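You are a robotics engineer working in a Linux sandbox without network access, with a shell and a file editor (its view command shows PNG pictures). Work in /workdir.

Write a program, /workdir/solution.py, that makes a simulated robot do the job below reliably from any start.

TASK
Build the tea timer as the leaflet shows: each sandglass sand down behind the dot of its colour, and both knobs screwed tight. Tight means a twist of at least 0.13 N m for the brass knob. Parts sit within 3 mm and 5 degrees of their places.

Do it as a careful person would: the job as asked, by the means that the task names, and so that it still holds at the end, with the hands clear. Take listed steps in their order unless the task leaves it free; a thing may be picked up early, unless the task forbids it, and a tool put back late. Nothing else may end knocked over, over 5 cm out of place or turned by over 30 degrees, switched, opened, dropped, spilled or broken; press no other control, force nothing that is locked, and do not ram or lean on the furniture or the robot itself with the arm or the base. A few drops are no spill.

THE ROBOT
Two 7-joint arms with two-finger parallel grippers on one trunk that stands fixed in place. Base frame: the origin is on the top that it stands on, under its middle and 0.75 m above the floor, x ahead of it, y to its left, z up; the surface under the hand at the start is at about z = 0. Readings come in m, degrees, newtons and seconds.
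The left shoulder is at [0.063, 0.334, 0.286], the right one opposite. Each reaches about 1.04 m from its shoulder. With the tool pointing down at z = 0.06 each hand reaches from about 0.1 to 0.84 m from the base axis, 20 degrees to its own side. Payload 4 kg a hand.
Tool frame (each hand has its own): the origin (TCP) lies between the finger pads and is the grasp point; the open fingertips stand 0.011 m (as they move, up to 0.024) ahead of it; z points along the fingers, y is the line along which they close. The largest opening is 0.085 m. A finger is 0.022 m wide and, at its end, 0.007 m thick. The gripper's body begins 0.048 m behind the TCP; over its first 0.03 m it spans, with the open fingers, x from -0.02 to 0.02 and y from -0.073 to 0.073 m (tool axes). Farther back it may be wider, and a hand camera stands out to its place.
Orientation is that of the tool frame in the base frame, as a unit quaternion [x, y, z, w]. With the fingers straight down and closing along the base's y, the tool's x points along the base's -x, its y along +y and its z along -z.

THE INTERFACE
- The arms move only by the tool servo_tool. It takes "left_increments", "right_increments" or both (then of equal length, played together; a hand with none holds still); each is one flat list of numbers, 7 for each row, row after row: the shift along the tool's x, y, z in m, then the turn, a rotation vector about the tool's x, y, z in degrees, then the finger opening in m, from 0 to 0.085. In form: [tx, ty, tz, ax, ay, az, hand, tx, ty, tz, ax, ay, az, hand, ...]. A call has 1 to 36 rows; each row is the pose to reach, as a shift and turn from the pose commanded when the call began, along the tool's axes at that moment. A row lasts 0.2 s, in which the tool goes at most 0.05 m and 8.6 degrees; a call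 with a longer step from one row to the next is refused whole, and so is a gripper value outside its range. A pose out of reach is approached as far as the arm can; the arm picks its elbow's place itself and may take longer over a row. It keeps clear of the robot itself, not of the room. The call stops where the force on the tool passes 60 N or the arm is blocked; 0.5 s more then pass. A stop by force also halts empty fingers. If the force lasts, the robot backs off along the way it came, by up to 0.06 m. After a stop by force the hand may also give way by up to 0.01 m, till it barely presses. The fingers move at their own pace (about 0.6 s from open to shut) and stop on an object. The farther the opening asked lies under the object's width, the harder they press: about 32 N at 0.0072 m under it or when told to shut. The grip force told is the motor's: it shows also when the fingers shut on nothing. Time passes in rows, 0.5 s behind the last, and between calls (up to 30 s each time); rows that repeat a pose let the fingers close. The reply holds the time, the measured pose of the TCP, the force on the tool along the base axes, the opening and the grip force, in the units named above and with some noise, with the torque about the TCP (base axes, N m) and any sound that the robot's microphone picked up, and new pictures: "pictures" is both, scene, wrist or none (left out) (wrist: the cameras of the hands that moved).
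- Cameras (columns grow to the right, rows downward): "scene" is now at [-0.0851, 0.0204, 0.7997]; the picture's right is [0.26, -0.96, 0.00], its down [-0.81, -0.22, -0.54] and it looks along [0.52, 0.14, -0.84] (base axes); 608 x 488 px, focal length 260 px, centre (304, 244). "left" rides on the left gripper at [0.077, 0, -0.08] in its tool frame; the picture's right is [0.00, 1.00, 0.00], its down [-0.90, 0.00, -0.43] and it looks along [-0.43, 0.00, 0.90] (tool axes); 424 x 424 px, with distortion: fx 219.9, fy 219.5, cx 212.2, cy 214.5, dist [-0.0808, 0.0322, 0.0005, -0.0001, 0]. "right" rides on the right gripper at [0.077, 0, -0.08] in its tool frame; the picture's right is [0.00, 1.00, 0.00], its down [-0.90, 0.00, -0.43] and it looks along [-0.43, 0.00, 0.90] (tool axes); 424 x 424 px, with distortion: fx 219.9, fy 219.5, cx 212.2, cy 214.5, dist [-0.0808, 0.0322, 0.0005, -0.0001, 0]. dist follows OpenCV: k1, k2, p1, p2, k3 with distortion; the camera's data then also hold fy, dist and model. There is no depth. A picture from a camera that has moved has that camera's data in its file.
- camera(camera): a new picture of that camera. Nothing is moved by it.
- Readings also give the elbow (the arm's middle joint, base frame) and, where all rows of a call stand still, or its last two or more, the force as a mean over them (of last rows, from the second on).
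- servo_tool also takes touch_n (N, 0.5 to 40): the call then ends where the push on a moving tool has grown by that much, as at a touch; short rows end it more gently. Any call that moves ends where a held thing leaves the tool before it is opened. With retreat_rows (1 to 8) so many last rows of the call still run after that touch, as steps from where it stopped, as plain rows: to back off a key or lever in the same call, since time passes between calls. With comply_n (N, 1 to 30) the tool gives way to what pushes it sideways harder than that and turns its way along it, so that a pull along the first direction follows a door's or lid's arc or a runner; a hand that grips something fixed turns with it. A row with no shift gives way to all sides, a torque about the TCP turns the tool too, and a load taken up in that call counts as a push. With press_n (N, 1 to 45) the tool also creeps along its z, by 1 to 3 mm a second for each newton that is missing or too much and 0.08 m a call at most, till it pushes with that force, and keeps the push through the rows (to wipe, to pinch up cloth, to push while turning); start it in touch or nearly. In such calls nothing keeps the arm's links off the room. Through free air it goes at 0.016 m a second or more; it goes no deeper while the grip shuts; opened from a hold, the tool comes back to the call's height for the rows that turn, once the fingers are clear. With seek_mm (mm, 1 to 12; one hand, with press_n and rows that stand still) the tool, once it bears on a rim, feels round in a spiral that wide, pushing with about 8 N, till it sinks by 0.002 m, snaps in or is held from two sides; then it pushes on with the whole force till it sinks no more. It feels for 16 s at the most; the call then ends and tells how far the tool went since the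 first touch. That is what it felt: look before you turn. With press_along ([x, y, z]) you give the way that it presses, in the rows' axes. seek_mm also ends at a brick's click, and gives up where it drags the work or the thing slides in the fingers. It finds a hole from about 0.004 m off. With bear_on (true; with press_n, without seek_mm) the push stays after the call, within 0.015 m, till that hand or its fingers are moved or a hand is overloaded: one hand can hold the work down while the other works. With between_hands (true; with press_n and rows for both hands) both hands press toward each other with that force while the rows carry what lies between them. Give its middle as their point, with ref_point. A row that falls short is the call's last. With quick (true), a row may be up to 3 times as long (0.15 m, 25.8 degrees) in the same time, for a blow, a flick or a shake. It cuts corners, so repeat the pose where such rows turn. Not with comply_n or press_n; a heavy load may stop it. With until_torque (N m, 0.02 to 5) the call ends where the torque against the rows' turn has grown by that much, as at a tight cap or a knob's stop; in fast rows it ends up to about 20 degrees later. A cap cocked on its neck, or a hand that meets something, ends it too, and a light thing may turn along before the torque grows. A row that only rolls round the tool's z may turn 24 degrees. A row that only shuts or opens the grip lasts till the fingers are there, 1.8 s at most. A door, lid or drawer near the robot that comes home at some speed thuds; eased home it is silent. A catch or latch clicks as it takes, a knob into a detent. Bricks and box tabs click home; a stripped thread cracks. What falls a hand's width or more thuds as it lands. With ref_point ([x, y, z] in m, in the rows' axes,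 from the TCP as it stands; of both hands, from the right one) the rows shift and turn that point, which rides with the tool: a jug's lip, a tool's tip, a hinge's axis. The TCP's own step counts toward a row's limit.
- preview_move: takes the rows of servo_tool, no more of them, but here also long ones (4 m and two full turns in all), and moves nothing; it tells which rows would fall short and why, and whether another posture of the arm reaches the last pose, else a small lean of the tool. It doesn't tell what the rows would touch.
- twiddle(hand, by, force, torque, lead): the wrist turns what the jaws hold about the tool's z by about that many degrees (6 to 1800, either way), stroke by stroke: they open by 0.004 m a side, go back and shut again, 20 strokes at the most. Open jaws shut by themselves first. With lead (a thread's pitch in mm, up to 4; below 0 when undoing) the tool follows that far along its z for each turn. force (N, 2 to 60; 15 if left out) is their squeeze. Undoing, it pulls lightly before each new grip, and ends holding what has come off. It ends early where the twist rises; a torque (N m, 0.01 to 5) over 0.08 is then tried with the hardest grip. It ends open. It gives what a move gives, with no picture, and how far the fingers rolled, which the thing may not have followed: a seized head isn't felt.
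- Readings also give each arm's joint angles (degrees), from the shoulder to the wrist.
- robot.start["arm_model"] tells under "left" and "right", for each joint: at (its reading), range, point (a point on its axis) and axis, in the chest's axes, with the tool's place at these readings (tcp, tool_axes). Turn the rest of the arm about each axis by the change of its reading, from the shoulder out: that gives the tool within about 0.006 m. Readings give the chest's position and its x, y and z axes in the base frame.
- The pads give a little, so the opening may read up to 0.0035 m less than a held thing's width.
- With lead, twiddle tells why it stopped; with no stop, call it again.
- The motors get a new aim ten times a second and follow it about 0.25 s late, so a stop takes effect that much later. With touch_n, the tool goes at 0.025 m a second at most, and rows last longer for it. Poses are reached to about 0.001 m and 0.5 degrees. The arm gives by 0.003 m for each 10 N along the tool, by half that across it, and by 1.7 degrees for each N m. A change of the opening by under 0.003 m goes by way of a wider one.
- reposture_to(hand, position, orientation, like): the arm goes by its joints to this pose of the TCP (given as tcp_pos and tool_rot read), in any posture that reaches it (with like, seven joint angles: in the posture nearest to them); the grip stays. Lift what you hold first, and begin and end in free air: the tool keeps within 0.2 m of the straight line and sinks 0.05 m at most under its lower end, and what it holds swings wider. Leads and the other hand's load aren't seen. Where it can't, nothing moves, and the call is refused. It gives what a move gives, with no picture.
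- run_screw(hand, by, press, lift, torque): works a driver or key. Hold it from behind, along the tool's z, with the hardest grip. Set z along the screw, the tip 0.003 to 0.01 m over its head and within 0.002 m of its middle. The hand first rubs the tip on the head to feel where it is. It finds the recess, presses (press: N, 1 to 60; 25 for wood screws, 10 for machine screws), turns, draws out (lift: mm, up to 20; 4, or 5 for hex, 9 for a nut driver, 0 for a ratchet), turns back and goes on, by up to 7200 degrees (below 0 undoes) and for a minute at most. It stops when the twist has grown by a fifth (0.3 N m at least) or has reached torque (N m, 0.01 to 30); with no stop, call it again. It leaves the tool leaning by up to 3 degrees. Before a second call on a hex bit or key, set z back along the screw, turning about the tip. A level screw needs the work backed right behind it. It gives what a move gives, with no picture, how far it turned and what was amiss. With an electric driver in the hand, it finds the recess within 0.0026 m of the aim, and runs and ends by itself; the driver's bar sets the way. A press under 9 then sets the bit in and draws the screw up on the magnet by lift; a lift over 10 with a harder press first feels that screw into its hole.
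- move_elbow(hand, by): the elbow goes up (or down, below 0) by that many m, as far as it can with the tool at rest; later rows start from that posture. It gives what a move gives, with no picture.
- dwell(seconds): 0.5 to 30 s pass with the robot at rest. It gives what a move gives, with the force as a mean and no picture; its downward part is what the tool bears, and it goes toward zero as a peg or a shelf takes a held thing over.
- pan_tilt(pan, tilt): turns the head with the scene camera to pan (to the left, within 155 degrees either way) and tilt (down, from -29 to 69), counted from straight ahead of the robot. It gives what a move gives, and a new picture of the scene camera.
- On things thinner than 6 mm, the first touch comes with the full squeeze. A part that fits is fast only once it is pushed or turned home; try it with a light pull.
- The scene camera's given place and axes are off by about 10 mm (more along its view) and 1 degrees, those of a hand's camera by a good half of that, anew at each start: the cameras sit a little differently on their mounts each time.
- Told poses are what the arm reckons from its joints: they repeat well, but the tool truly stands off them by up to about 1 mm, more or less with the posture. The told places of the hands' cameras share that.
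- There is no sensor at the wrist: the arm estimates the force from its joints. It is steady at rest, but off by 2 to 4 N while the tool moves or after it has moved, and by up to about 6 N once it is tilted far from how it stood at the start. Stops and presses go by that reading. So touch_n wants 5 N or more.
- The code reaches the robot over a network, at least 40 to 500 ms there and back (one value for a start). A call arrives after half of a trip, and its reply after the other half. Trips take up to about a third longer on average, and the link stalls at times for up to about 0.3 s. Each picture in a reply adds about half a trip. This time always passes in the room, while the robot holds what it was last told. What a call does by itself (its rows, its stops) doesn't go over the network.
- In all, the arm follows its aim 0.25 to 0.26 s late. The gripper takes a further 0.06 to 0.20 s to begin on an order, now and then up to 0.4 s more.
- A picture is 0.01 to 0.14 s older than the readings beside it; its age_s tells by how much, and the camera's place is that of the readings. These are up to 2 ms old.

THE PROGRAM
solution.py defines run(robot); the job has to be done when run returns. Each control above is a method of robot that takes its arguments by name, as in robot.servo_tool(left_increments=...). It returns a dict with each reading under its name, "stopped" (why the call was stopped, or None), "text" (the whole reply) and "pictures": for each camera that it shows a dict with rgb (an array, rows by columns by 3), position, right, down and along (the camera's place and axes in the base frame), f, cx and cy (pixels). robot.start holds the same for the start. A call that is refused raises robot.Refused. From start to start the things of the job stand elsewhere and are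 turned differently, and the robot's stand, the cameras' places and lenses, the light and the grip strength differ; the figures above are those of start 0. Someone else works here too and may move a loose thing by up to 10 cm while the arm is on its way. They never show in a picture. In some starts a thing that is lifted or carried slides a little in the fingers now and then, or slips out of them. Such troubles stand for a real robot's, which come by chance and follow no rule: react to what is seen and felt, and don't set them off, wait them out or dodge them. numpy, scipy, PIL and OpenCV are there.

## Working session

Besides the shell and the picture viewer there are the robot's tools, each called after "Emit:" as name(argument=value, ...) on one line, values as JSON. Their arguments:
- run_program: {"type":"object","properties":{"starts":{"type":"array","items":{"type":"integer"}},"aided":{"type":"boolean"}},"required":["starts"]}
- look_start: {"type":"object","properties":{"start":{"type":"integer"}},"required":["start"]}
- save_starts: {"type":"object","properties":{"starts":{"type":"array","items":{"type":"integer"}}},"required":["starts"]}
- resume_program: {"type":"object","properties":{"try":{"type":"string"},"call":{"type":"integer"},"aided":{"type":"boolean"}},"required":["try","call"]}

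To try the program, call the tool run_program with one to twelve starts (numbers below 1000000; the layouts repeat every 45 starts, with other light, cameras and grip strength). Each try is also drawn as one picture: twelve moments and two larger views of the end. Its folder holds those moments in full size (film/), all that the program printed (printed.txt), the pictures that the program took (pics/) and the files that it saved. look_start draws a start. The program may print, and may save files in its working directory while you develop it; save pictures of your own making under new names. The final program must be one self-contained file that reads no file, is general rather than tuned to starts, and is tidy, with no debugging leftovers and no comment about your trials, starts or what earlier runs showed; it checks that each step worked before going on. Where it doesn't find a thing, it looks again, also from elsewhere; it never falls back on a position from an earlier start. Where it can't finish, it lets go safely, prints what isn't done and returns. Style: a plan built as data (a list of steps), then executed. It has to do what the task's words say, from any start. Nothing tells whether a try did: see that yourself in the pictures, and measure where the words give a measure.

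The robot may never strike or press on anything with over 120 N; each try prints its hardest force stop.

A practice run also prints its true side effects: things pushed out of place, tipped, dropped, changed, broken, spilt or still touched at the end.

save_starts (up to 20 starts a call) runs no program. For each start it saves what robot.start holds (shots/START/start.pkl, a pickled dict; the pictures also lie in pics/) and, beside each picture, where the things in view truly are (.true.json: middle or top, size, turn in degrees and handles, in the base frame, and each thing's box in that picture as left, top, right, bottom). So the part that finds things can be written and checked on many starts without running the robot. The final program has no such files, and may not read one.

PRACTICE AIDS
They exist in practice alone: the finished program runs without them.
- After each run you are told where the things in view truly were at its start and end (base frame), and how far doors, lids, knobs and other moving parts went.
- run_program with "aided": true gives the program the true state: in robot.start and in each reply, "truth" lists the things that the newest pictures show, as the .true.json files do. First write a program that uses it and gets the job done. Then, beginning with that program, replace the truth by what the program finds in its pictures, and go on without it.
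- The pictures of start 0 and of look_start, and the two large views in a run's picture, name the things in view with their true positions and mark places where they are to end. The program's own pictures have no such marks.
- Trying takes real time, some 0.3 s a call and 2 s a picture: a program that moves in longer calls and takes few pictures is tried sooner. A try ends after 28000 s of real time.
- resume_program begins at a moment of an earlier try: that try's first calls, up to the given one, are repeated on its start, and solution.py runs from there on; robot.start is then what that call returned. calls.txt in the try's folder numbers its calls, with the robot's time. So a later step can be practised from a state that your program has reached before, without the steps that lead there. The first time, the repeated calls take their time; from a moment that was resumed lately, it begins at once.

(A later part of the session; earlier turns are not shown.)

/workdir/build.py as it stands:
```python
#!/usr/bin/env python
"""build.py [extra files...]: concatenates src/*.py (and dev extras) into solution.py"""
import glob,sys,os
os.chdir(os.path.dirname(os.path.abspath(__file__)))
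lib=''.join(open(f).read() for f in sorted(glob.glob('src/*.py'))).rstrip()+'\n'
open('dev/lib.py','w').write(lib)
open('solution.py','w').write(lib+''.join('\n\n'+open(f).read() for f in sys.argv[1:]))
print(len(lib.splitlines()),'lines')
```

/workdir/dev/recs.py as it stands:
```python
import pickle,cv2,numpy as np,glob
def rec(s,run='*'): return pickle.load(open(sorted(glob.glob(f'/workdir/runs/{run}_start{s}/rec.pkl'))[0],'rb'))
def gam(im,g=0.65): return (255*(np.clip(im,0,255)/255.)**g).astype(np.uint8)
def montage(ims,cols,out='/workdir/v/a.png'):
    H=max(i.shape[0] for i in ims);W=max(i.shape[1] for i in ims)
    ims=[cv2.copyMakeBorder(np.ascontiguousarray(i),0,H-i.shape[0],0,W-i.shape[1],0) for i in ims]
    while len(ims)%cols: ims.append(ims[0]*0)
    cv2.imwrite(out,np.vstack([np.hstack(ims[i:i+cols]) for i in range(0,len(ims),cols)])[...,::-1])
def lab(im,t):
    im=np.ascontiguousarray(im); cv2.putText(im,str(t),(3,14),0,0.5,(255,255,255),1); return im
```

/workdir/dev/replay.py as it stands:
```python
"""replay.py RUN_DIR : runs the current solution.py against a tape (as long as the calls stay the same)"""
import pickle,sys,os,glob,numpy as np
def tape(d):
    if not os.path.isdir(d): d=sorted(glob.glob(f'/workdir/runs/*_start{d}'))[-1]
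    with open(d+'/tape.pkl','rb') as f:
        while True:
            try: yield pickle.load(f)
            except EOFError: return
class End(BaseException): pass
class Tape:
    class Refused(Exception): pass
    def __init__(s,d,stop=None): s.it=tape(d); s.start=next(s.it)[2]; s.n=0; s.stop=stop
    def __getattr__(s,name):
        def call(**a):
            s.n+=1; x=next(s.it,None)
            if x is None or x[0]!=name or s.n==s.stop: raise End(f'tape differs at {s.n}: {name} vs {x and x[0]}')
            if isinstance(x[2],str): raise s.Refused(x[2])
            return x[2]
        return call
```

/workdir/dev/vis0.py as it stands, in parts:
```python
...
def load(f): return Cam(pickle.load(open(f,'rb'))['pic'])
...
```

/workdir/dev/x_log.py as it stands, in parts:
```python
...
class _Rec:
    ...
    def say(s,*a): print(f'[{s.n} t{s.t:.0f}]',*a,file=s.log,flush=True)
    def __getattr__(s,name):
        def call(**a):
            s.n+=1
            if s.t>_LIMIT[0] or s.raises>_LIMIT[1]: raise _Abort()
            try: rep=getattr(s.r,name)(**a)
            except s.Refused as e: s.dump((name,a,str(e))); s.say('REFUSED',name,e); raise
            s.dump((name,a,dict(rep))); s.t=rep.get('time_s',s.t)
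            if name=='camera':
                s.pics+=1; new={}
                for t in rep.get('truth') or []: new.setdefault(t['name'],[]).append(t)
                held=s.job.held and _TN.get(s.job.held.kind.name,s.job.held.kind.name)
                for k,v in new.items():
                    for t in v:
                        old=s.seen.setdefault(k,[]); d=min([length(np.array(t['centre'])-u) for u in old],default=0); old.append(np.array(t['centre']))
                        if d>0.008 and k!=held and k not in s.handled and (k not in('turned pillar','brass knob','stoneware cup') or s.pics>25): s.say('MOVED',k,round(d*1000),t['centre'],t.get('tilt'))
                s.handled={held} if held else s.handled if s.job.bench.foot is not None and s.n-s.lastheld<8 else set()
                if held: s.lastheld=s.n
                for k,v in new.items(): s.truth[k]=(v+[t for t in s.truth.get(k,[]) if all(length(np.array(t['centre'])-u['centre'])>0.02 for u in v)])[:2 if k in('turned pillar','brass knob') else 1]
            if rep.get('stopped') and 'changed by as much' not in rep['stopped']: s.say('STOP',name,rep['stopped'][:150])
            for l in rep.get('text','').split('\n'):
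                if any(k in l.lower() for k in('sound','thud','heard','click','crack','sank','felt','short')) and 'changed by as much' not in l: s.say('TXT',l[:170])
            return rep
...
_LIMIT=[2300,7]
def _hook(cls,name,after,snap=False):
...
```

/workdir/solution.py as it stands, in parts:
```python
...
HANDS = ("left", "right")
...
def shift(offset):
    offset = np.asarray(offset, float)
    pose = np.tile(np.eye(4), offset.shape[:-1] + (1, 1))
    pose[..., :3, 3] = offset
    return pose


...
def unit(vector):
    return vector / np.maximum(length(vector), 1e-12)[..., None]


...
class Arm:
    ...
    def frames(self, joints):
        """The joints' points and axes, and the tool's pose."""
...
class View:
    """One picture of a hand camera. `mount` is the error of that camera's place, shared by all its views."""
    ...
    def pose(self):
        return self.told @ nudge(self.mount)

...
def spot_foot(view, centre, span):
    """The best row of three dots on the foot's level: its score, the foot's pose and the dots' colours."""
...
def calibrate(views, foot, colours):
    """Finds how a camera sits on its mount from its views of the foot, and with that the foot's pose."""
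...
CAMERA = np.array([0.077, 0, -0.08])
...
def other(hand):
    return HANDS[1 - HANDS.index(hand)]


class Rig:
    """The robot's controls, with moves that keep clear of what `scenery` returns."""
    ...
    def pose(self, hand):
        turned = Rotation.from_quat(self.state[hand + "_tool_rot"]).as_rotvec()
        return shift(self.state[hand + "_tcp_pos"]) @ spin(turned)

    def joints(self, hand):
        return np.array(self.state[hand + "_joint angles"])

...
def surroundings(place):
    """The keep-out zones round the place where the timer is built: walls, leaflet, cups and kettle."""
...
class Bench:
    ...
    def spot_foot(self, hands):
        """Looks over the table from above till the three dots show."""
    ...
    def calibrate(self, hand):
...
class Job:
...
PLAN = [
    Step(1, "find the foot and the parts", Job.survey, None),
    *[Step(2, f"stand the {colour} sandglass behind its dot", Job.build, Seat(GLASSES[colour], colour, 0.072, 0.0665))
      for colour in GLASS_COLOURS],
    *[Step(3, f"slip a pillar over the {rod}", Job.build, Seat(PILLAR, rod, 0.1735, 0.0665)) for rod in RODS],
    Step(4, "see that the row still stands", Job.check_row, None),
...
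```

```bash
cd /workdir && cat src/10_geometry.py | head -110; ls runs/026_start2041/pics | tail -70 | grep json | tr '\n' ' '; cat runs/026_start2041/pics/$(ls runs/026_start2041/pics | grep json | tail -30 | head -1)
```

```text
# ---------------------------------------------------------------- geometry

def shift(offset):
    offset = np.asarray(offset, float)
    pose = np.tile(np.eye(4), offset.shape[:-1] + (1, 1))
    pose[..., :3, 3] = offset
    return pose


def spin(vector):
    """Poses that turn by rotation vectors (radians)."""
    vector = np.asarray(vector, float)
    pose = shift(np.zeros_like(vector))
    matrices = Rotation.from_rotvec(vector.reshape(-1, 3)).as_matrix()
    pose[..., :3, :3] = matrices.reshape(vector.shape + (3,))
    return pose


def turn(axis, degrees):
    return spin(np.radians(degrees)[..., None] * axis)


def rotation_vector(pose):
    matrices = pose[..., :3, :3]
    return Rotation.from_matrix(matrices.reshape(-1, 3, 3)).as_rotvec().reshape(matrices.shape[:-1])


def nudge(six):
    """A small shift and turn, given as six numbers."""
    return shift(six[..., :3]) @ spin(six[..., 3:])


def carry(pose, points):
    return points @ np.swapaxes(pose[..., :3, :3], -1, -2) + pose[..., None, :3, 3]


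def length(vector):
    return np.linalg.norm(vector, axis=-1)


def unit(vector):
    return vector / np.maximum(length(vector), 1e-12)[..., None]


def angle(first, second):
    return np.degrees(np.arccos(np.clip(np.sum(unit(first) * unit(second), -1), -1, 1)))


def along(point, axis):
    """Poses at the points with z along the axes, and x pointing upward where it can."""
    axis = unit(np.asarray(axis, float))
    side = unit(np.cross(axis, np.where(np.abs(axis[..., 2:]) > 0.95, X, Z)))
    pose = shift(point + 0 * axis)
    pose[..., :3, :3] = np.stack([np.cross(side, axis), side, axis], -1)
    return pose


def raised(poses, height):
    return shift(Z * height) @ poses


def backed(poses, way):
    return poses @ shift(-Z * way)


def between(start, end, count):
    """Even steps from one pose to another, the first left out."""
    step = np.linalg.inv(start) @ end
    six = np.r_[step[:3, 3], rotation_vector(step)]
    return start @ nudge(np.arange(1, count + 1)[:, None] / count * six)


# A box of half sizes `half`, widened by `radius` round its z and by `pad` all over.
Solid = namedtuple("Solid", "pose half radius pad", defaults=(0.0, 0.0))


def box(low, high, frame=np.eye(4)):
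    low, high = np.array(low), np.array(high)
    return Solid(frame @ shift((low + high) / 2), (high - low) / 2)


def drum(frame, radius, low, high):
    return Solid(frame @ shift(Z * (low + high) / 2), Z * (high - low) / 2, radius)


def capsule(start, end, radius):
    start, end = np.array(start), np.array(end)
    return Solid(along((start + end) / 2, end - start), Z * length(end - start) / 2, 0.0, radius)


def distance(points, solids):
    """How far each point is from the nearest of the solids."""
    flat = points.reshape(-1, 3).T.astype(np.float32)
    nearest = np.full(flat.shape[1], 9.0, np.float32)
    for solid in solids:
        pose = solid.pose.astype(np.float32)
        x, y, z = np.abs(pose[:3, :3].T @ (flat - pose[:3, 3:])) - np.float32(solid.half)[:, None]
        flank = _outside(x, y) - np.float32(solid.radius)
        np.minimum(nearest, _outside(flank, z) - np.float32(solid.pad), out=nearest)
    return nearest.reshape(points.shape[:-1])


def _outside(a, b):
    return np.sqrt(np.maximum(a, 0) ** 2 + np.maximum(b, 0) ** 2) + np.minimum(np.maximum(a, b), 0)


521_right.json 529_left.json 560_right.json 563_right.json 565_right.json 574_left.json 603_right.json 607_right.json 610_right.json 619_left.json 649_right.json 652_right.json 654_right.json 662_left.json 677_right.json 687_left.json 688_right.json 691_left.json 692_right.json 697_left.json 698_right.json 701_left.json 702_right.json 707_right.json 714_right.json 721_right.json 728_left.json 730_left.json 732_left.json 735_left.json 743_left.json 751_left.json 758_right.json 760_right.json 762_right.json {"position": [0.3307, -0.2941, 0.1735], "right": [-0.4965, -0.868, 0.0002], "down": [-0.8642, 0.4943, 0.0932], "along": [-0.081, 0.0461, -0.9956], "f": 219.9, "cx": 212.2, "cy": 214.5, "fy":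 219.5, "dist": [-0.0808, 0.0322, 0.0005, -0.0001, 0], "model": "radial", "age_s": 0.037}
```

```bash
cd /workdir && cat dev/x_resume.py | cut -c1-220 | head -30; cat dev/gen_resume.py | cut -c1-220; python - <<'EOF'
import glob,os
calls=[l.split() for l in open('/workdir/runs/026_start2041/calls.txt')]
cams=[int(c[0]) for c in calls if c[-1]=='camera']
pics=sorted((int(os.path.basename(f).split('_')[0]),os.path.basename(f)) for f in glob.glob('/workdir/runs/026_start2041/pics/*.json'))
pics=[p for p in pics if p[0]>0]
print(len(cams),len(pics))
prev=0
for c,(n,f) in zip(cams,pics):
    if n-c!=prev or c<60: print(c,f,n-c)
    prev=n-c
for d in sorted(glob.glob('/workdir/runs/026_*')+glob.glob('/workdir/runs/018_*')):
    calls=[l.split() for l in open(d+'/calls.txt')]
    cams=[int(c[0]) for c in calls if c[-1]=='camera']
    n=max(int(os.path.basename(f).split('_')[0]) for f in glob.glob(d+'/pics/*.json'))
    print(d[-13:],n-cams[-1],end=' | ')
EOF
```

```text
import base64
_LITE,_S=pickle.loads(base64.b64decode(b'gASVphYAAAAAAAB9lCiMCWFybV9tb2RlbJR9lCiMBGxlZnSUfZQojAJhdJRdlChHwEwszMzMzM1HQEDeuFHrhR9HwFceuFHrhR9HQFbB64UeuFJHQEDlHrhR64VHQFaZmZmZmZpHQGH0zMzMzM1ljAVyYW5nZZRdlChdlChHwGXgAAAAAAB
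_BY={k.name:k for k in KINDS}; _built=[(_BY[x[0]],x[1]) for x in _S['built']]
def _survey(job,_):
    b=job.bench; S=_S
    for h in HANDS: b.mounts[h][:]=S['mounts'][h]
    b.room=[Solid(*x) for x in S['room']]; b.unseen=[]; b.foot=S['foot']; b.colours=S['colours']
    b.unused=[_BY[k] for k in S['unused']]; b.loose=[Sighting(_BY[x[0]],*x[1:]) for x in S['loose']]
    b.built={(_BY[x[0]],x[1]):Seat(_BY[x[0]],*x[1:]) for x in S['built']}; job.last_place=S['last']; job.rig.opening=dict(S['opening'])
_survey.__name__='survey'; Job.survey=_survey
PLAN[:]=[s for s in PLAN if not(s.action is Job.build and s.seat[:2] in _built) and s.stage in(1,3,4,8)]
_run2=run
def run(robot):
    class W:
        start={**robot.start,**_LITE}; Refused=robot.Refused
        def __getattr__(s,n): return getattr(robot,n)
    _run2(W())
"""gen_resume.py DIR n : writes x_resume.py (after x_log) that goes on from the first 'build' snapshot at or after call n"""
from restore import *
import base64
d=sys.argv[1]; S=next(s for s in snaps(d) if s['name']=='build' and s['n']>=int(sys.argv[2])); st=full(d)[0][2]
lite={k:st[k] for k in('arm_model','chest position','chest axes')}; lite['pictures']={'scene':{'position':list(st['pictures']['scene']['position'])}}
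open('x_resume.py','w').write(f'''import base64
_LITE,_S=pickle.loads(base64.b64decode({base64.b64encode(pickle.dumps((lite,S)))!r}))
_BY={{k.name:k for k in KINDS}}; _built=[(_BY[x[0]],x[1]) for x in _S['built']]
def _survey(job,_):
    b=job.bench; S=_S
    for h in HANDS: b.mounts[h][:]=S['mounts'][h]
    b.room=[Solid(*x) for x in S['room']]; b.unseen=[]; b.foot=S['foot']; b.colours=S['colours']
    b.unused=[_BY[k] for k in S['unused']]; b.loose=[Sighting(_BY[x[0]],*x[1:]) for x in S['loose']]
    b.built={{(_BY[x[0]],x[1]):Seat(_BY[x[0]],*x[1:]) for x in S['built']}}; job.last_place=S['last']; job.rig.opening=dict(S['opening'])
_survey.__name__='survey'; Job.survey=_survey
PLAN[:]=[s for s in PLAN if not(s.action is Job.build and s.seat[:2] in _built) and s.stage in({sys.argv[3]})]
_run2=run
def run(robot):
    class W:
        start={{**robot.start,**_LITE}}; Refused=robot.Refused
        def __getattr__(s,n): return getattr(robot,n)
    _run2(W())
''')
print('resume at call',S['n'],S['seat'],S['held'])
156 156
7 009_left.json 2
9 012_left.json 3
11 014_left.json 3
14 018_left.json 4
16 021_left.json 5
19 025_right.json 6
21 028_right.json 7
24 032_right.json 8
27 036_right.json 9
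31 041_left.json 10
33 044_left.json 11
35 046_left.json 11
39 052_right.json 13
42 056_right.json 14
44 058_right.json 14
48 064_left.json 16
51 067_left.json 16
54 071_left.json 17
61 079_right.json 18
71 092_left.json 21
79 101_left.json 22
88 111_left.json 23
98 122_right.json 24
106 132_left.json 26
118 145_left.json 27
126 154_left.json 28
134 163_right.json 29
142 172_left.json 30
154 185_left.json 31
163 195_right.json 32
175 208_left.json 33
184 218_right.json 34
193 228_right.json 35
206 242_right.json 36
216 253_left.json 37
226 264_right.json 38
244 283_right.json 39
256 296_right.json 40
275 316_left.json 41
285 327_right.json 42
307 350_left.json 43
321 365_right.json 44
342 387_left.json 45
360 406_left.json 46
378 425_right.json 47
415 470_right.json 55
452 514_right.json 62
455 518_right.json 63
490 560_right.json 70
503 574_left.json 71
526 603_right.json 77
529 607_right.json 78
564 649_right.json 85
589 677_right.json 88
618 707_right.json 89
624 714_right.json 90
630 721_right.json 91
651 743_left.json 92
658 751_left.json 93
018_start2000 57 | 018_start2001 54 | 018_start2002 53 | 018_start2003 57 | 018_start2004 56 | 018_start2005 59 | 018_start2006 53 | 018_start2007 52 | 018_start2008 53 | 018_start2009 54 | 018_start2010 56 | 018_start2011 54 | 026_start2036 55 | 026_start2037 55 | 026_start2038 54 | 026_start2039 52 | 026_start2040 56 | 026_start2041 93 | 026_start2042 54 | 026_start2043 53 | 026_start2044 57 | 026_start2045 55 | 026_start2046 55 | 026_start2047 59 | 
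```

```bash
cd /workdir && grep -h REFUSED runs/*/log.txt | sed 's/^\[[^]]*\] //' | cut -c1-230 | sed 's/[0-9.]\+/N/g' | sort | uniq -c | sort -rn | head; grep -c REFUSED runs/*/log.txt | grep -v ':0' | tr '\n' ' '; grep -n "def calibrate" -A32 src/*.py | cut -c1-150 | tail -36
```

```text
    105 REFUSED reposture_to it found no way there; nothing moved
runs/011_start2/log.txt:1 runs/011_start29/log.txt:50 runs/013_start17/log.txt:4 runs/014_start256/log.txt:2 runs/014_start307/log.txt:36 runs/014_start385/log.txt:1 runs/014_start458/log.txt:1 runs/015_start490/log.txt:1 runs/015_start494/log.txt:1 runs/017_start1356/log.txt:1 runs/019_start1504/log.txt:6 runs/022_start1566/log.txt:1 src/45_find.py-63-    Standing upright and a bottom that shows speak for the fit; lying inside other things speaks against it.
src/45_find.py-64-    """
--
src/60_bench.py:104:    def calibrate(self, hand):
src/60_bench.py-105-        for reach in (0.22, 0.25):
src/60_bench.py-106-            views = self.tour(hand, self.foot[:3, 3] + 0.03 * Z, reach, 4)
src/60_bench.py-107-            found = calibrate(views, self.foot, self.colours) if views else Fit(None, 0)
src/60_bench.py-108-            if found.support > FOUND:
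src/60_bench.py-109-                self.foot = found.pose
src/60_bench.py-110-                return
src/60_bench.py-111-            self.mounts[hand][:] = 0
src/60_bench.py-112-            self.spot_foot([hand])
src/60_bench.py-113-        raise Trouble(f"the {hand} camera gets no clear view of the foot")
src/60_bench.py-114-
src/60_bench.py-115-    def landmarks(self):
src/60_bench.py-116-        """The pieces by which the timer is recognised: dots, rods, and the sandglasses and plate once they sit."""
src/60_bench.py-117-        seats = [seat for seat in self.built.values() if seat.kind not in (PILLAR, KNOB)]
src/60_bench.py-118-        to_foot = np.linalg.inv(self.foot)
src/60_bench.py-119-        return foot_pieces(self.colours) + [Piece(carry(to_foot @ self.seat_pose(seat), piece.points), piece.colour)
src/60_bench.py-120-                                            for seat in seats for piece in seat.kind.pieces]
src/60_bench.py-121-
src/60_bench.py-122-    def screens(self):
src/60_bench.py-123-        """The parts that may hide a landmark."""
src/60_bench.py-124-        seats = [seat for seat in self.built.values() if seat.kind not in GLASSES.values()]
src/60_bench.py-125-        return ([placed(seat.kind, self.seat_pose(seat)) for seat in seats]
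src/60_bench.py-126-                + [placed(seen.kind, seen.pose) for seen in self.loose])
src/60_bench.py-127-
src/60_bench.py-128-    def shows_foot(self, views, screens):
src/60_bench.py-129-        """Whether enough of the timer's outline is open to the views to measure it by."""
src/60_bench.py-130-        screens = self.screens() + screens
src/60_bench.py-131-        lines = [line for view in views for line in outline(view, self.landmarks(), self.foot, screens)]
src/60_bench.py-132-        return sum(len(points) for points, _, _ in lines) > 40 * len(views)
src/60_bench.py-133-
src/60_bench.py-134-    def track_foot(self, views, screens=()):
src/60_bench.py-135-        """Follows the foot, which slides easily, and tells whether the views still show it."""
src/60_bench.py-136-        screens = self.screens() + list(screens)
```

```bash
cd /workdir && sed -n 1,75p src/30_view.py; grep -n "def calibrate" -A22 src/45_find.py src/30_view.py src/40_parts.py | cut -c1-160; sed -n 1,40p dev/truth.py | cut -c1-200; ls shots | head -60 | tr '\n' ' '
```

```text
# ---------------------------------------------------------------- pictures

def ramp(value, low, high):
    return np.clip((value - low) / (high - low), 0, 1)


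def sample(image, pixels):
    grid = pixels.astype(np.float32).reshape(len(pixels), -1, 2)
    return cv2.remap(image, grid, None, cv2.INTER_LINEAR).reshape(pixels.shape[:-1] + image.shape[2:])


def finger_blocks(opening):
    """Corner points, in the tool frame, of the parts of a gripper that stand in its camera's view."""
    half, tip = opening / 2, fingertip(opening)
    sections = [(0.011, half, half + 0.008, tip), (0.011, half, half + 0.0145, tip - 0.007),
                (0.011, half, half + 0.016, tip - 0.036), (0.02, half + 0.001, half + 0.034, tip - 0.044),
                (0.02, half + 0.001, half + 0.036, tip - 0.054), (0.02, 0.008, 0.075, -0.075)]
    blocks = [np.array([(x * wide, side * y, z) for wide, *ys, z in pair for x in (-1, 1) for y in ys])
              for pair in zip(sections, sections[1:]) for side in (-1, 1)]
    return blocks + [np.array(list(itertools.product((-0.02, 0.02), (-0.04, 0.04), (-0.05, -0.075))))]


class View:
    """One picture of a hand camera. `mount` is the error of that camera's place, shared by all its views."""

    def __init__(self, picture, mount, grippers):
        self.mount = mount
        self.sway = 0.5 * MM  # how far the camera may be from where it is reckoned to be
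        self.fringe = 0.0     # by how many pixels light and shade may swell or shrink an outline
        self.blocks = [carry(tool, block) for tool, opening in grippers for block in finger_blocks(opening)]
        axes = Rotation.from_matrix(np.c_[picture["right"], picture["down"], picture["along"]])
        self.told = shift(picture["position"]) @ spin(axes.as_rotvec())
        self.focal = np.array([picture["f"], picture["fy"]])
        self.centre = np.array([picture["cx"], picture["cy"]])
        self.distortion = picture["dist"]
        self.rgb = cv2.GaussianBlur(picture["rgb"].astype(np.float32), (0, 0), 0.6)
        self.mask_fingers()
        self.tints, self.colours = self._colours()

    def mask_fingers(self):
        self.free = np.ones(self.rgb.shape[:2], np.float32)
        for block in self.blocks:
            cv2.fillConvexPoly(self.free, cv2.convexHull(self.project(block).round().astype(np.int32)), 0)

    def _colours(self):
        """How far each pixel leans to a colour, and how well it fits that material."""
        smooth = cv2.GaussianBlur(self.rgb, (0, 0), 0.7) + 4
        red, green, blue = np.moveaxis(np.log(smooth), -1, 0)
        redness = 0.91 * (red - green) + 0.41 * (blue - green)
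        redness -= np.median(redness[self.free > 0])
        warmth = 0.41 * (red - green) - 0.91 * (blue - green)
        shade = 1 - ramp(red, np.log(22), np.log(130))  # shade makes a colour warmer, but hardly redder
        tints = {"green": -redness - 0.35 * warmth, "red": redness - 0.3 * warmth,
                 "yellow": warmth - 0.55 * shade, "light": red}
        pure_red = ramp(tints["red"], 0.12, 0.35)
        return tints, {"green": ramp(tints["green"], 0.0, 0.25) * ramp(-redness, 0.1, 0.3),
                       "red": pure_red,
                       "yellow": ramp(tints["yellow"], 0.45, 0.8) * ramp(-redness, -0.15, -0.02),
                       "walnut": ramp(redness - 0.08 * shade ** 4, 0.02, 0.1) * (1 - pure_red)}

    @property
    def pose(self):
        return self.told @ nudge(self.mount)

    def ray(self, point):
        return unit(point - self.pose[:3, 3])

    def project(self, points, pose=None):
        pose = self.pose if pose is None else pose
        x, y, z = np.moveaxis(carry(np.linalg.inv(pose), points), -1, 0)
        z = np.maximum(z, 0.3 * np.hypot(x, y) + 1e-6)
        x, y = x / z, y / z
        k1, k2, p1, p2, k3 = self.distortion
        r = x * x + y * y
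        gain = 1 + r * (k1 + r * (k2 + r * k3))
src/45_find.py:32:def calibrate(views, foot, colours):
src/45_find.py-33-    """Finds how a camera sits on its mount from its views of the foot, and with that the foot's pose."""
src/45_find.py-34-    mount = views[0].mount
src/45_find.py-35-    spots = [(view, *spot_foot(view, foot[:3, 3], 0.12)) for view in views]
src/45_find.py-36-    seen = [(view, view.project(carry(pose, DOTS))) for view, score, pose, order in spots
src/45_find.py-37-            if score > 0.35 and order == colours]
src/45_find.py-38-    if len(seen) < 3:
src/45_find.py-39-        return Fit(foot, 0.0)
src/45_find.py-40-
src/45_find.py-41-    def moved(values):
src/45_find.py-42-        return foot @ shift((values[6] * MM, values[7] * MM, 0)) @ turn(Z, values[8])
src/45_find.py-43-
src/45_find.py-44-    def misfit(values):
src/45_find.py-45-        mount[:] = values[:6] * np.repeat([0.006, 0.008], 3)
src/45_find.py-46-        dots = carry(moved(values), DOTS)
src/45_find.py-47-        return np.concatenate([(view.project(dots) - pixels).ravel() for view, pixels in seen] + [values[:6]])
src/45_find.py-48-
src/45_find.py-49-    values = least_squares(misfit, np.zeros(9), loss="soft_l1").x
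src/45_find.py-50-    misfit(values)
src/45_find.py-51-    for view in views:
src/45_find.py-52-        view.mask_fingers()
src/45_find.py-53-    return fit(foot_pieces(colours), moved(values), views, (5, 5, 0.5, 0.1, 0.1, 3), mount=mount)
src/45_find.py-54-
import json,pickle,numpy as np,glob
def things(s): return [t for f in sorted(glob.glob(f'/workdir/shots/{s%45}/pics/*.true.json')) for t in json.load(open(f))['things']]
def foot(s):
    for n,o in(('electric kettle',(0.216,-0.14)),('kettle lid',(0.211,-0.172)),('tea timer leaflet',(0.387,0.155)),('water bottle',(0.405,0.473))):
        for t in things(s):
            if t['name']==n: return np.array([t['centre'][0]-o[0],t['centre'][1]-o[1],0])
    for t in things(s):
        if t['name']=='stoneware cup':
            for fx in(0.245,0.295):
                for fy in(-0.1,-0.05,0,0.05,0.1):
                    for ox in(0.174,0.275):
                        for oy in(-0.013,0.075):
                            if np.hypot(t['centre'][0]-fx-ox,t['centre'][1]-fy-oy)<0.004: return np.array([fx,fy,0])
    print('??',s,[(t['name'],t['centre']) for t in things(s)][8:]); return np.zeros(3)
if __name__=='__main__':
    seen={}
    for s in range(45):
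        F=foot(s); print(s,np.round(F[:2],3),end='; ')
        for t in things(s):
            if not any(k in t['name'] for k in('sandglass','pillar','plate','knob','board')):
                seen.setdefault((t['name'],tuple(np.round(np.array(t['centre'])-F,2)+0),tuple(t.get('size',())),t.get('yaw')),set()).add(s)
    print()
    for k,v in sorted(seen.items(),key=lambda kv:kv[0][0]): print(k[0],[float(x) for x in k[1]],k[2],k[3],len(v))
0 1 10 11 12 13 14 15 16 17 18 19 2 20 21 22 23 24 25 26 27 28 29 3 30 31 32 33 34 35 36 37 38 39 4 40 41 42 43 44 45 46 5 6 7 8 9 
```

```bash
cd /workdir/dev && cat > gen_resume2.py <<'EOF'
"""resume harness for 026_start2041 from its own pictures"""
from restore import *
import base64,json
from PIL import Image
d='/workdir/runs/026_start2041/pics/'
def view(n,mount):
    p=json.load(open(d+n+'.json')); p['rgb']=np.array(Image.open(d+n+'.png').convert('RGB'))
    v=View(p,mount,[]); cam=np.eye(4); cam[:3,:3]=np.c_[(0,1,0),unit(np.array((-0.903,0,-0.43))),unit(np.array((-0.43,0,0.903)))]; cam[:3,3]=CAMERA
    return View(p,mount,[(v.told@np.linalg.inv(cam),0.085)])
mounts={h:np.zeros(6) for h in HANDS}
sc,foot,colours=spot_foot(view('009_left',mounts['left']),np.array([0.28,0,0]),0.25)
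for h,ns in(('left',('012','014','018','021')),('right',('025','028','032','036'))):
    f=calibrate([view(n+'_'+h,mounts[h]) for n in ns],foot,colours); foot=f.pose; print(h,f.support,mounts[h]*1000,foot[:3,3]*1000)
st=pickle.load(open('/workdir/shots/16/start.pkl','rb'))
lite={k:st[k] for k in('arm_model','chest position','chest axes')}; lite['pictures']={'scene':{'position':json.load(open(d+'000_scene.json'))['position']}}
built=[s.seat for s in PLAN if s.action is Job.build][:-1]
S=dict(mounts=mounts,room=[tuple(x) for x in surroundings(shift(foot[:3,3]))],foot=foot,colours=colours,unused=['brass knob'],loose=[],built=[(x.kind.name,*x[1:]) for x in built],last=np.array([0.3,-0.27,0.01]),opening={'left':0.034,'right':0.034})
src=open('x_resume.py').read().split('\n')
src[1]=f'_LITE,_S=pickle.loads(base64.b64decode({base64.b64encode(pickle.dumps((lite,S)))!r}))'
s='\n'.join(src).replace('in(1,3,4,8)','in(1,6,8)').replace("job.rig.opening=dict(S['opening'])","job.rig.opening={h:job.rig.state[h+'_opening'] for h in HANDS}")
s+='''
_LIMIT[:]=[1400,2]
_sw=Rig._swing
def _swing(s,h,a,b):
    r=_sw(s,h,a,b)
    if not r: R.say('swing failed',h,a,'->',b,'now',s.joints(h),'tool',s.arms[h].frames(b)[2][:3,3]*1000,s.arms[h].frames(b)[2][:3,2]*100,'other',s.joints(other(h)))
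    return r
Rig._swing=_swing
_hook(Job,'meeting',lambda s,r,*a:R.say('meeting',[round(w.cost,1) for w in r],r[0].joints,r[1].joints,r[0].pose[:3,3]*1000))
'''
open('x_resume2.py','w').write(s)
EOF
python gen_resume2.py && cd .. && python build.py dev/x_log.py dev/x_resume2.py; python - <<'EOF'
import pickle,numpy as np
a=pickle.load(open('/workdir/shots/16/start.pkl','rb')); b=pickle.load(open('/workdir/shots/3/start.pkl','rb'))
print(a['chest position'],b['chest position'],a['arm_model']['left']['range'])
EOF
```

```text
left 0.8387573551505058 [ 4.   4.  -5.2  6.1  5.8 12.6] [295.2   0.6   0. ]
right 0.8311209747967765 [ 5.  -2.3  0.8 -8.  -2.2 -4.8] [295.3  -1.1  -0.2]
1771 lines
[-0.0, -0.0001, 0.286] [-0.0001, 0.0001, 0.2858] [[-175.0, 175.0], [-126.0, 126.0], [-175.0, 175.0], [2.0, 145.0], [-175.0, 175.0], [-117.0, 117.0], [-175.0, 175.0]]
```

Emit:
resume_program(try="026_start2041", call=411)

```text
start 2041: the program ran to its end; ended at 1091 s after 125 calls; force stops 0; side effects: timer knob1 is still touched; picture: runs/027_start2041/film.png
truly, at the start (base frame, m): red sandglass middle [0.268, 0.272, 0.057], turned -86.0 degrees; green sandglass middle [0.288, 0.13, 0.048], turned -154.0 degrees; yellow sandglass middle [0.346, 0.256, 0.056], turned -117.0 degrees; turned pillar middle [0.367, -0.187, 0.05], turned -90.0 degrees; turned pillar middle [0.367, -0.272, 0.05], turned -90.0 degrees; walnut top plate middle [0.249, -0.232, 0.022], turned -90.0 degrees; brass knob middle [0.376, -0.028, 0.01], turned -62.0 degrees; brass knob middle [0.303, -0.239, 0.018], turned 69.0 degrees; kettle lid middle [0.506, -0.172, 0.207], turned to 80.0 degrees (shut 0.0, open 80.0); kettle lid button middle [0.502, -0.195, 0.148],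 slid to -0.0 (shut 0.0, open 0.003); electric kettle middle [0.511, -0.14, 0.074], turned -99.0 degrees; stoneware cup middle [0.568, -0.013, 0.035], turned -23.0 degrees; stoneware cup middle [0.469, -0.013, 0.035], turned 111.0 degrees; kettle switch middle [0.501, -0.201, 0.016], turned to 0.0 degrees (shut 0.0, open 14.0); tea timer leaflet middle [0.682, 0.155, 0.147], turned -90.0 degrees; earbud case lid middle [0.432, 0.446, 0.02], turned to -0.0 degrees (shut 0.0, open 100.0)
truly, at the end (base frame, m): red sandglass middle [0.295, -0.04, 0.066], turned -131.0 degrees; green sandglass middle [0.294, 0.039, 0.066], turned 132.0 degrees; yellow sandglass middle [0.294, 0.001, 0.066], turned -117.0 degrees; turned pillar middle [0.294, 0.072, 0.066], turned -83.0 degrees; turned pillar middle [0.296, -0.072, 0.066], turned -23.0 degrees; walnut top plate middle [0.295, 0.0, 0.114], turned -89.0 degrees; brass knob middle [0.294, 0.072, 0.135], turned -77.0 degrees; brass knob middle [0.163, -0.033, 0.337], turned -30.0 degrees; slate timer foot middle [0.295, 0.0, 0.065], turned -90.0 degrees; kettle lid middle [0.506, -0.172, 0.207], turned to 80.0 degrees (shut 0.0, open 80.0); kettle lid button middle [0.502, -0.195, 0.148], slid to -0.0 (shut 0.0, open 0.003); pillar board middle [0.302, -0.232, 0.012], turned -90.0 degrees; stoneware cup middle [0.469, -0.013, 0.035], turned 111.0 degrees; stoneware cup middle [0.469, 0.075, 0.035], turned 44.0 degrees
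truly, parts that move: kettle lid turns from 0 (shut) to 80 (open) degrees: 80 at the start, 80 to 80 on the way, 80 at the end; kettle lid button slides from 0 (shut) to 3 (open) mm: -0 at the start, -0 to -0 on the way, -0 at the end; kettle switch turns from 0 (shut) to 14 (open) degrees: 0 at the start, 0 to 0 on the way, 0 at the end; earbud case lid turns from 0 (shut) to 100 (open) degrees: -0 at the start, -0 to -0 on the way, -0 at the end; top desk drawer slides from 0 (shut) to 360 (open) mm: 0 at the start, 0 to 0 on the way, 0 at the end
Try 1 to set a knob on the right rod: the left arm has no free way.
Try 2 to set a knob on the right rod: the left arm has no free way.
Try 3 to set a knob on the right rod: the left arm has no free way.
WATCHDOG
126 calls 15 pics 1090 s sim 423 s real 27 s cpu
```

```bash
cd /workdir && python build.py && grep -v REFUSED runs/027_start2041/log.txt | cut -c1-330 | head -34
```

```text
1771 lines
[7 t856] review 3 brass knob 0.76 
[14 t874] review 3 brass knob 0.90 
[14 t874] choose brass knob [ 308.6 -282.6   16.8] left 7.3 lean 160 open 45
[27 t903] picked left open 0.0265 grip 34.6 in hand [ 0.5  0.  18.8] [-19.8   0.   53.8]
[27 t903] meeting [np.float64(1.7), np.float64(1.1)] [-12.   48.  -20.4 115.3 -77.   89.5 -61.9] [  5.3  12.9   0.1 120.8 -74.6  69.4  -5.4] [384.9  17.9 337.1]
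[30 t910] RAISE call reposture_to was refused: it found no way there; nothing moved
[30 t910] swing failed left [ 26.1  32.7 -13.1 105.5 -29.3  71.1 -55.4] -> [-12.   48.  -20.4 115.3 -77.   89.5 -61.9] now [ 27.   32.5 -11.8 105.5 -29.8  71.4 -55. ] tool [384.9  17.9 337.1] [-24.4 -95.4  17.5] other [  3.5 -22.   -0.2  79.9  -0.4  65.1   0.1]
[30 t910] swing failed left [ 64.2  17.4  -5.7  95.7  18.3  52.7 -48.9] -> [-12.   48.  -20.4 115.3 -77.   89.5 -61.9] now [ 27.   32.5 -11.8 105.5 -29.8  71.4 -55. ] tool [384.9  17.9 337.1] [-24.4 -95.4  17.5] other [  3.5 -22.   -0.2  79.9  -0.4  65.1   0.1]
[31 t910] RAISE call reposture_to was refused: it found no way there; nothing moved
[31 t910] swing failed left [ 27.   32.5 -11.8 105.5 -29.8  71.4 -55. ] -> [-12.   48.  -20.4 115.3 -77.   89.5 -61.9] now [ 27.   32.5 -11.8 105.5 -29.8  71.4 -55. ] tool [384.9  17.9 337.1] [-24.4 -95.4  17.5] other [  3.5 -22.   -0.2  79.9  -0.4  65.1   0.1]
[33 t913] RAISE call reposture_to was refused: it found no way there; nothing moved
[33 t913] swing failed left [ 30.8  17.3 -15.2 110.9 -34.2  76.4 -64.2] -> [-12.   48.  -20.4 115.3 -77.   89.5 -61.9] now [ 30.9  17.4 -15.2 110.9 -34.2  76.3 -64.3] tool [384.9  17.9 337.1] [-24.4 -95.4  17.5] other [  3.5 -22.   -0.2  79.9  -0.4  65.1   0.1]
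[35 t914] RAISE call reposture_to was refused: it found no way there; nothing moved
[35 t914] swing failed left [ 28.3  17.8 -13.6 100.9 -31.9  86.5 -66.6] -> [-12.   48.  -20.4 115.3 -77.   89.5 -61.9] now [ 28.4  17.9 -13.7 100.7 -31.9  86.6 -66.7] tool [384.9  17.9 337.1] [-24.4 -95.4  17.5] other [  3.5 -22.   -0.2  79.9  -0.4  65.1   0.1]
[37 t916] RAISE call reposture_to was refused: it found no way there; nothing moved
[37 t916] swing failed left [ 32.4  19.2 -15.   90.5 -33.1  91.2 -75.5] -> [-12.   48.  -20.4 115.3 -77.   89.5 -61.9] now [ 32.4  19.2 -15.   90.5 -33.1  91.2 -75.5] tool [384.9  17.9 337.1] [-24.4 -95.4  17.5] other [  3.5 -22.   -0.2  79.9  -0.3  65.1   0.1]
[39 t918] RAISE call reposture_to was refused: it found no way there; nothing moved
[39 t918] swing failed left [ 30.5  21.9 -13.9  78.5 -32.3 100.9 -78.1] -> [-12.   48.  -20.4 115.3 -77.   89.5 -61.9] now [ 30.4  21.9 -13.9  78.5 -32.4 100.9 -78.2] tool [384.9  17.9 337.1] [-24.4 -95.4  17.5] other [  3.5 -22.   -0.2  79.9  -0.4  65.1   0.1]
[39 t918] RAISE hand_over the left arm has no free way
[45 t935]   let go [ 308.8 -282.2   16.4]
[58 t959] review 3 brass knob 0.86 
[58 t959] choose brass knob [ 308.9 -281.9   17. ] left 7.4 lean 160 open 45
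[71 t991] picked left open 0.0261 grip 42.1 in hand [ 1.   0.  18.2] [-19.6   0.   53.8]
[71 t991] meeting [np.float64(1.7), np.float64(1.1)] [-11.9  48.1 -20.4 115.4 -77.2  89.5 -61.7] [  5.3  12.9   0.1 120.8 -74.6  69.4  -5.4] [385.1  17.3 337.5]
[74 t998] RAISE call reposture_to was refused: it found no way there; nothing moved
[74 t998] swing failed left [ 26.3  32.7 -13.  105.7 -29.6  70.9 -55.3] -> [-11.9  48.1 -20.4 115.4 -77.2  89.5 -61.7] now [ 26.9  32.7 -12.2 105.6 -30.   71.2 -54.9] tool [385.1  17.3 337.5] [-24.2 -95.4  17.8] other [  4.3 -22.1   0.1  80.1   0.2  64.8  -0.2]
[74 t998] swing failed left [ 64.4  17.4  -5.7  95.9  18.   52.2 -48.8] -> [-11.9  48.1 -20.4 115.4 -77.2  89.5 -61.7] now [ 26.9  32.7 -12.2 105.6 -30.   71.2 -54.9] tool [385.1  17.3 337.5] [-24.2 -95.4  17.8] other [  4.3 -22.1   0.1  80.1   0.2  64.8  -0.2]
[75 t998] RAISE call reposture_to was refused: it found no way there; nothing moved
[75 t998] swing failed left [ 26.9  32.7 -12.2 105.6 -30.   71.2 -54.9] -> [-11.9  48.1 -20.4 115.4 -77.2  89.5 -61.7] now [ 26.9  32.7 -12.2 105.6 -30.   71.2 -54.9] tool [385.1  17.3 337.5] [-24.2 -95.4  17.8] other [  4.3 -22.1   0.1  80.1   0.2  64.8  -0.2]
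[77 t1000] RAISE call reposture_to was refused: it found no way there; nothing moved
[77 t1000] swing failed left [ 30.7  17.5 -15.7 111.1 -34.5  76.1 -64.1] -> [-11.9  48.1 -20.4 115.4 -77.2  89.5 -61.7] now [ 30.8  17.5 -15.6 111.1 -34.5  76.1 -64.2] tool [385.1  17.3 337.5] [-24.2 -95.4  17.8] other [  4.3 -22.1   0.1  80.1   0.2  64.8  -0.2]
[79 t1001] RAISE call reposture_to was refused: it found no way there; nothing moved
[79 t1001] swing failed left [ 28.2  17.8 -14.  101.2 -32.2  86.3 -66.6] -> [-11.9  48.1 -20.4 115.4 -77.2  89.5 -61.7] now [ 28.2  17.9 -14.1 101.1 -32.2  86.2 -66.6] tool [385.1  17.3 337.5] [-24.2 -95.4  17.8] other [  4.3 -22.1   0.1  80.1   0.2  64.8  -0.2]
[81 t1003] RAISE call reposture_to was refused: it found no way there; nothing moved
```

```bash
cd /workdir/dev && cat > t70.py <<'EOF'
from restore import *
for d in ['014_start256','014_start307','014_start385','014_start458','015_start490','015_start494','017_start1356','019_start1504','022_start1566','027_start2041']:
    d='/workdir/runs/'+d
    if not os.path.exists(d+'/tape.pkl'): print(d,'no tape'); continue
    last=None; st=None
    for i,(name,a,rep) in enumerate(tape(d)):
        if isinstance(rep,str):
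            k=np.round(a['like'])
            if last is None or np.abs(k-last).max()>3:
                h=a['hand']; z=Rotation.from_quat(a['orientation']).as_matrix()
                print(d[-13:],i,h,np.round(st[h+'_joint angles']),'->',k,np.round(np.array(st[h+'_tcp_pos'])*1000),np.round(np.array(a['position'])*1000),np.round(z[:,2]*100),np.round(z[:,0]*100))
            last=k
        elif name!='camera': st=rep
EOF
python t70.py 2>&1 | sed 's/\. / /g; s/  */ /g' | cut -c1-200
```

```text
/014_start256 314 left [ 63 45 -2 45 10 104 30.] -> [-17 26 -34 105 -55 69 -71.] [ 337 -132 281.] [384 13 350.] [-25 -87 -44.] [ -8 47 -88.]
/014_start256 315 left [ 63 45 -2 45 10 104 30.] -> [-19 17 -34 92 -55 82 -88.] [ 337 -132 281.] [384 13 470.] [-25 -87 -44.] [ -8 47 -88.]
/014_start307 298 left [ 56 45 -32 78 -109 -27 -7.] -> [ 57 26 -3 81 -45 28 18.] [ 316 -401 235.] [ 338 -334 392.] [ 8 -81 -58.] [ 67 -38 63.]
/014_start307 299 left [ 56 45 -32 78 -109 -27 -7.] -> [ 37 30 -22 71 -66 35 4.] [ 316 -401 235.] [ 376 -354 532.] [ -4 -97 -25.] [98 -9 17.]
/014_start307 300 left [ 56 45 -32 78 -109 -27 -7.] -> [ 51 20 -22 80 -28 29 13.] [ 316 -401 235.] [ 230 -341 479.] [ -3 -86 -51.] [ 46 -47 76.]
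/014_start307 301 left [ 56 45 -32 78 -109 -27 -7.] -> [ 22 20 -26 77 -58 29 -0.] [ 316 -401 235.] [ 479 -241 572.] [ 25 -93 -27.] [94 16 30.]
/014_start307 302 left [ 56 45 -32 78 -109 -27 -7.] -> [ 83 40 6 53 -15 35 43.] [ 316 -401 235.] [ 165 -496 403.] [ 4 -80 -61.] [-44 -56 70.]
/014_start307 306 left [ 30 -3 -27 83 -86 -28 8.] -> [ 14 -14 -11 81 -34 28 3.] [473 -59 815.] [454 31 808.] [ 77 -64 -2.] [29 32 90.]
/014_start307 310 left [ 31 -0 -28 70 -104 -31 30.] -> [ 15 -13 -11 76 -42 27 12.] [472 -60 874.] [437 17 869.] [ 72 -68 10.] [19 34 92.]
/014_start307 313 left [ 30 1 -26 57 -99 -25 41.] -> [ 15 -13 -10 71 -40 29 17.] [ 458 -22 1006.] [430 25 905.] [ 72 -68 14.] [ 7 28 96.]
/014_start307 316 left [ 34 9 -32 35 -112 -34 67.] -> [ 17 -10 -12 62 -45 25 27.] [ 458 -22 1065.] [402 5 985.] [ 64 -71 30.] [-11 30 95.]
/014_start307 319 left [ 36 9 -34 31 -90 -26 68.] -> [ 17 -9 -14 60 -37 27 28.] [ 394 12 1156.] [391 -9 985.] [ 63 -73 27.] [-19 20 96.]
/014_start307 322 left [ 37 9 -34 31 -90 -26 68.] -> [ 47 3 -7 53 -29 25 18.] [ 394 12 1155.] [ 358 -175 940.] [ 41 -89 19.] [ 2 22 98.]
/014_start307 323 left [ 37 9 -34 31 -90 -26 68.] -> [ 21 -10 -11 61 -48 25 26.] [ 394 12 1155.] [ 374 -6 1002.] [ 58 -74 34.] [-7 37 93.]
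/014_start307 324 left [ 37 9 -34 31 -90 -26 68.] -> [ 40 7 -1 66 -38 19 18.] [ 394 12 1155.] [ 509 -152 804.] [ 60 -80 3.] [24 22 95.]
/014_start307 326 left [ 31 20 -50 38 -93 -19 115.] -> [ 16 -3 -23 61 -41 27 52.] [ 457 -170 1020.] [406 -90 922.] [ 54 -83 17.] [-34 -3 94.]
/014_start307 328 left [ 7 13 -83 36 -105 -32 132.] -> [ 5 -8 -33 62 -42 26 53.] [ 401 -52 1084.] [357 -88 945.] [ 53 -82 21.] [-43 -4 90.]
/014_start307 333 left [ 17 10 -70 40 -83 -27 115.] -> [ 10 -9 -30 63 -34 26 49.] [ 348 -62 1116.] [361 -80 934.] [ 57 -80 18.] [-43 -10 90.]
/014_start307 336 left [ 14 10 -66 50 -72 -20 108.] -> [ 10 6 -22 93 -35 18 76.] [ 365 -107 1068.] [564 -42 541.] [ 66 -64 -39.] [-19 -64 75.]
/014_start307 337 left [ 14 10 -66 50 -72 -20 108.] -> [ 8 -8 -30 66 -32 27 48.] [ 365 -107 1068.] [395 -78 894.] [ 61 -79 11.] [-39 -18 90.]
/014_start307 340 left [ 37 16 -62 28 -80 -21 140.] -> [ 18 -6 -27 57 -35 27 61.] [ 322 -84 1160.] [ 326 -103 970.] [ 46 -86 24.] [-61 -11 79.]
/014_start307 343 left [ 37 16 -62 27 -80 -21 141.] -> [ 20 -6 -26 51 -61 28 75.] [ 322 -84 1160.] [ 234 -89 1061.] [ 23 -87 44.] [-63 20 75.]
/014_start307 344 left [ 37 16 -62 27 -80 -21 141.] -> [ 29 3 -20 43 -42 26 76.] [ 322 -84 1160.] [ 338 -107 1048.] [ 36 -84 40.] [-75 -1 66.]
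/014_start307 345 left [ 37 16 -62 27 -80 -21 141.] -> [ 33 9 -26 49 -28 29 72.] [ 322 -84 1160.] [ 354 -210 916.] [ 32 -94 14.] [-70 -13 71.]
/014_start307 346 left [ 37 16 -62 27 -80 -21 141.] -> [ 17 9 -20 75 -62 28 91.] [ 322 -84 1160.] [ 515 -147 707.] [ 47 -88 -9.] [-34 -28 90.]
/014_start307 348 left [ 44 35 -44 30 -73 -24 106.] -> [ 22 3 -19 58 -33 25 47.] [ 546 -269 920.] [ 467 -105 901.] [ 58 -81 13.] [-32 -7 95.]
/014_start307 352 left [ 48 26 -25 31 -50 -18 78.] -> [ 24 -0 -12 58 -22 27 36.] [ 476 -192 1044.] [487 -44 910.] [ 69 -71 12.] [-28 -12 95.]
/014_start307 353 left [ 48 26 -25 31 -50 -18 78.] -> [ 27 17 -13 64 -17 35 53.] [ 476 -192 1044.] [ 580 -150 625.] [ 56 -73 -38.] [-20 -57 80.]
/014_start307 354 left [ 48 26 -25 31 -50 -18 78.] -> [ 40 9 -14 37 -19 26 43.] [ 476 -192 1044.] [ 389 -137 1032.] [ 46 -82 35.] [-54 6 84.]
/014_start307 356 left [ 64 8 -26 26 -40 -20 81.] -> [ 62 -1 -19 49 -8 27 48.] [ 184 32 1254.] [ 118 -189 998.] [ 9 -96 26.] [-68 13 72.]
/014_start307 357 left [ 64 8 -26 26 -40 -20 81.] -> [ 31 -9 -11 56 -18 27 37.] [ 184 32 1254.] [ 353 -28 1006.] [ 60 -75 29.] [-49 -5 87.]
/014_start385 181 left [ 5 3 4 52 -4 100 3.] -> [ 82 11 25 61 75 102 -47.] [469 306 606.] [458 180 732.] [ 76 61 -23.] [ 43 -21 88.]
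/014_start458 320 right [-24 -29 -25 46 -33 97 9.] -> [ 50 29 -67 76 40 102 19.] [212 -60 788.] [149 77 369.] [ 28 -9 -96.] [-62 74 -25.]
/015_start490 67 right [53 42 -3 86 3 53 44.] -> [ 13 7 0 112 -52 61 -76.] [361 98 97.] [380 -40 328.] [ 0 70 -71.] [ 0 -71 -70.]
/015_start494 293 right [ 4 -22 -0 80 -0 65 0.] -> [ 25 -49 70 59 -14 69 -4.] [ 427 -303 674.] [ 126 -811 739.] [ 96 -29 -3.] [-22 -80 56.]
017_start1356 329 right [ 48 22 -2 114 15 61 30.] -> [ 93 17 40 99 -27 54 -132.] [ 300 -148 162.] [244 128 283.] [ -0 34 -94.] [ -0 -94 -34.]
019_start1504 67 right [ 4 -22 -0 80 0 65 -0.] -> [-24 25 -35 108 -52 69 -74.] [ 427 -303 674.] [385 -52 336.] [-21 85 -48.] [-15 -51 -85.]
019_start1504 72 right [ 1 -18 -11 57 5 84 -7.] -> [-30 21 -34 103 -50 80 -77.] [ 385 -262 758.] [385 -94 379.] [-21 85 -48.] [-15 -51 -85.]
019_start1504 74 right [ 0 -15 -14 42 6 97 -7.] -> [-24 25 -35 108 -52 69 -74.] [ 342 -262 801.] [385 -52 336.] [-21 85 -48.] [-15 -51 -85.]
019_start1504 75 right [ 0 -15 -14 42 6 97 -7.] -> [-30 21 -34 103 -50 80 -77.] [ 342 -262 801.] [385 -94 379.] [-21 85 -48.] [-15 -51 -85.]
022_start1566 240 right [60 54 -2 58 2 68 21.] -> [ 13 8 0 112 -52 61 -75.] [368 223 105.] [380 -37 326.] [ 0 71 -71.] [ 0 -71 -71.]
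027_start2041 30 left [ 27 32 -12 106 -30 71 -55.] -> [-12 48 -20 115 -77 89 -62.] [214 15 185.] [385 18 337.] [-24 -95 18.] [-66 3 -75.]
027_start2041 125 left [ 32 20 -16 91 -33 91 -75.] -> [-12 45 -21 107 -78 92 -73.] [174 -30 351.] [428 18 380.] [-24 -95 18.] [-66 3 -75.]
```

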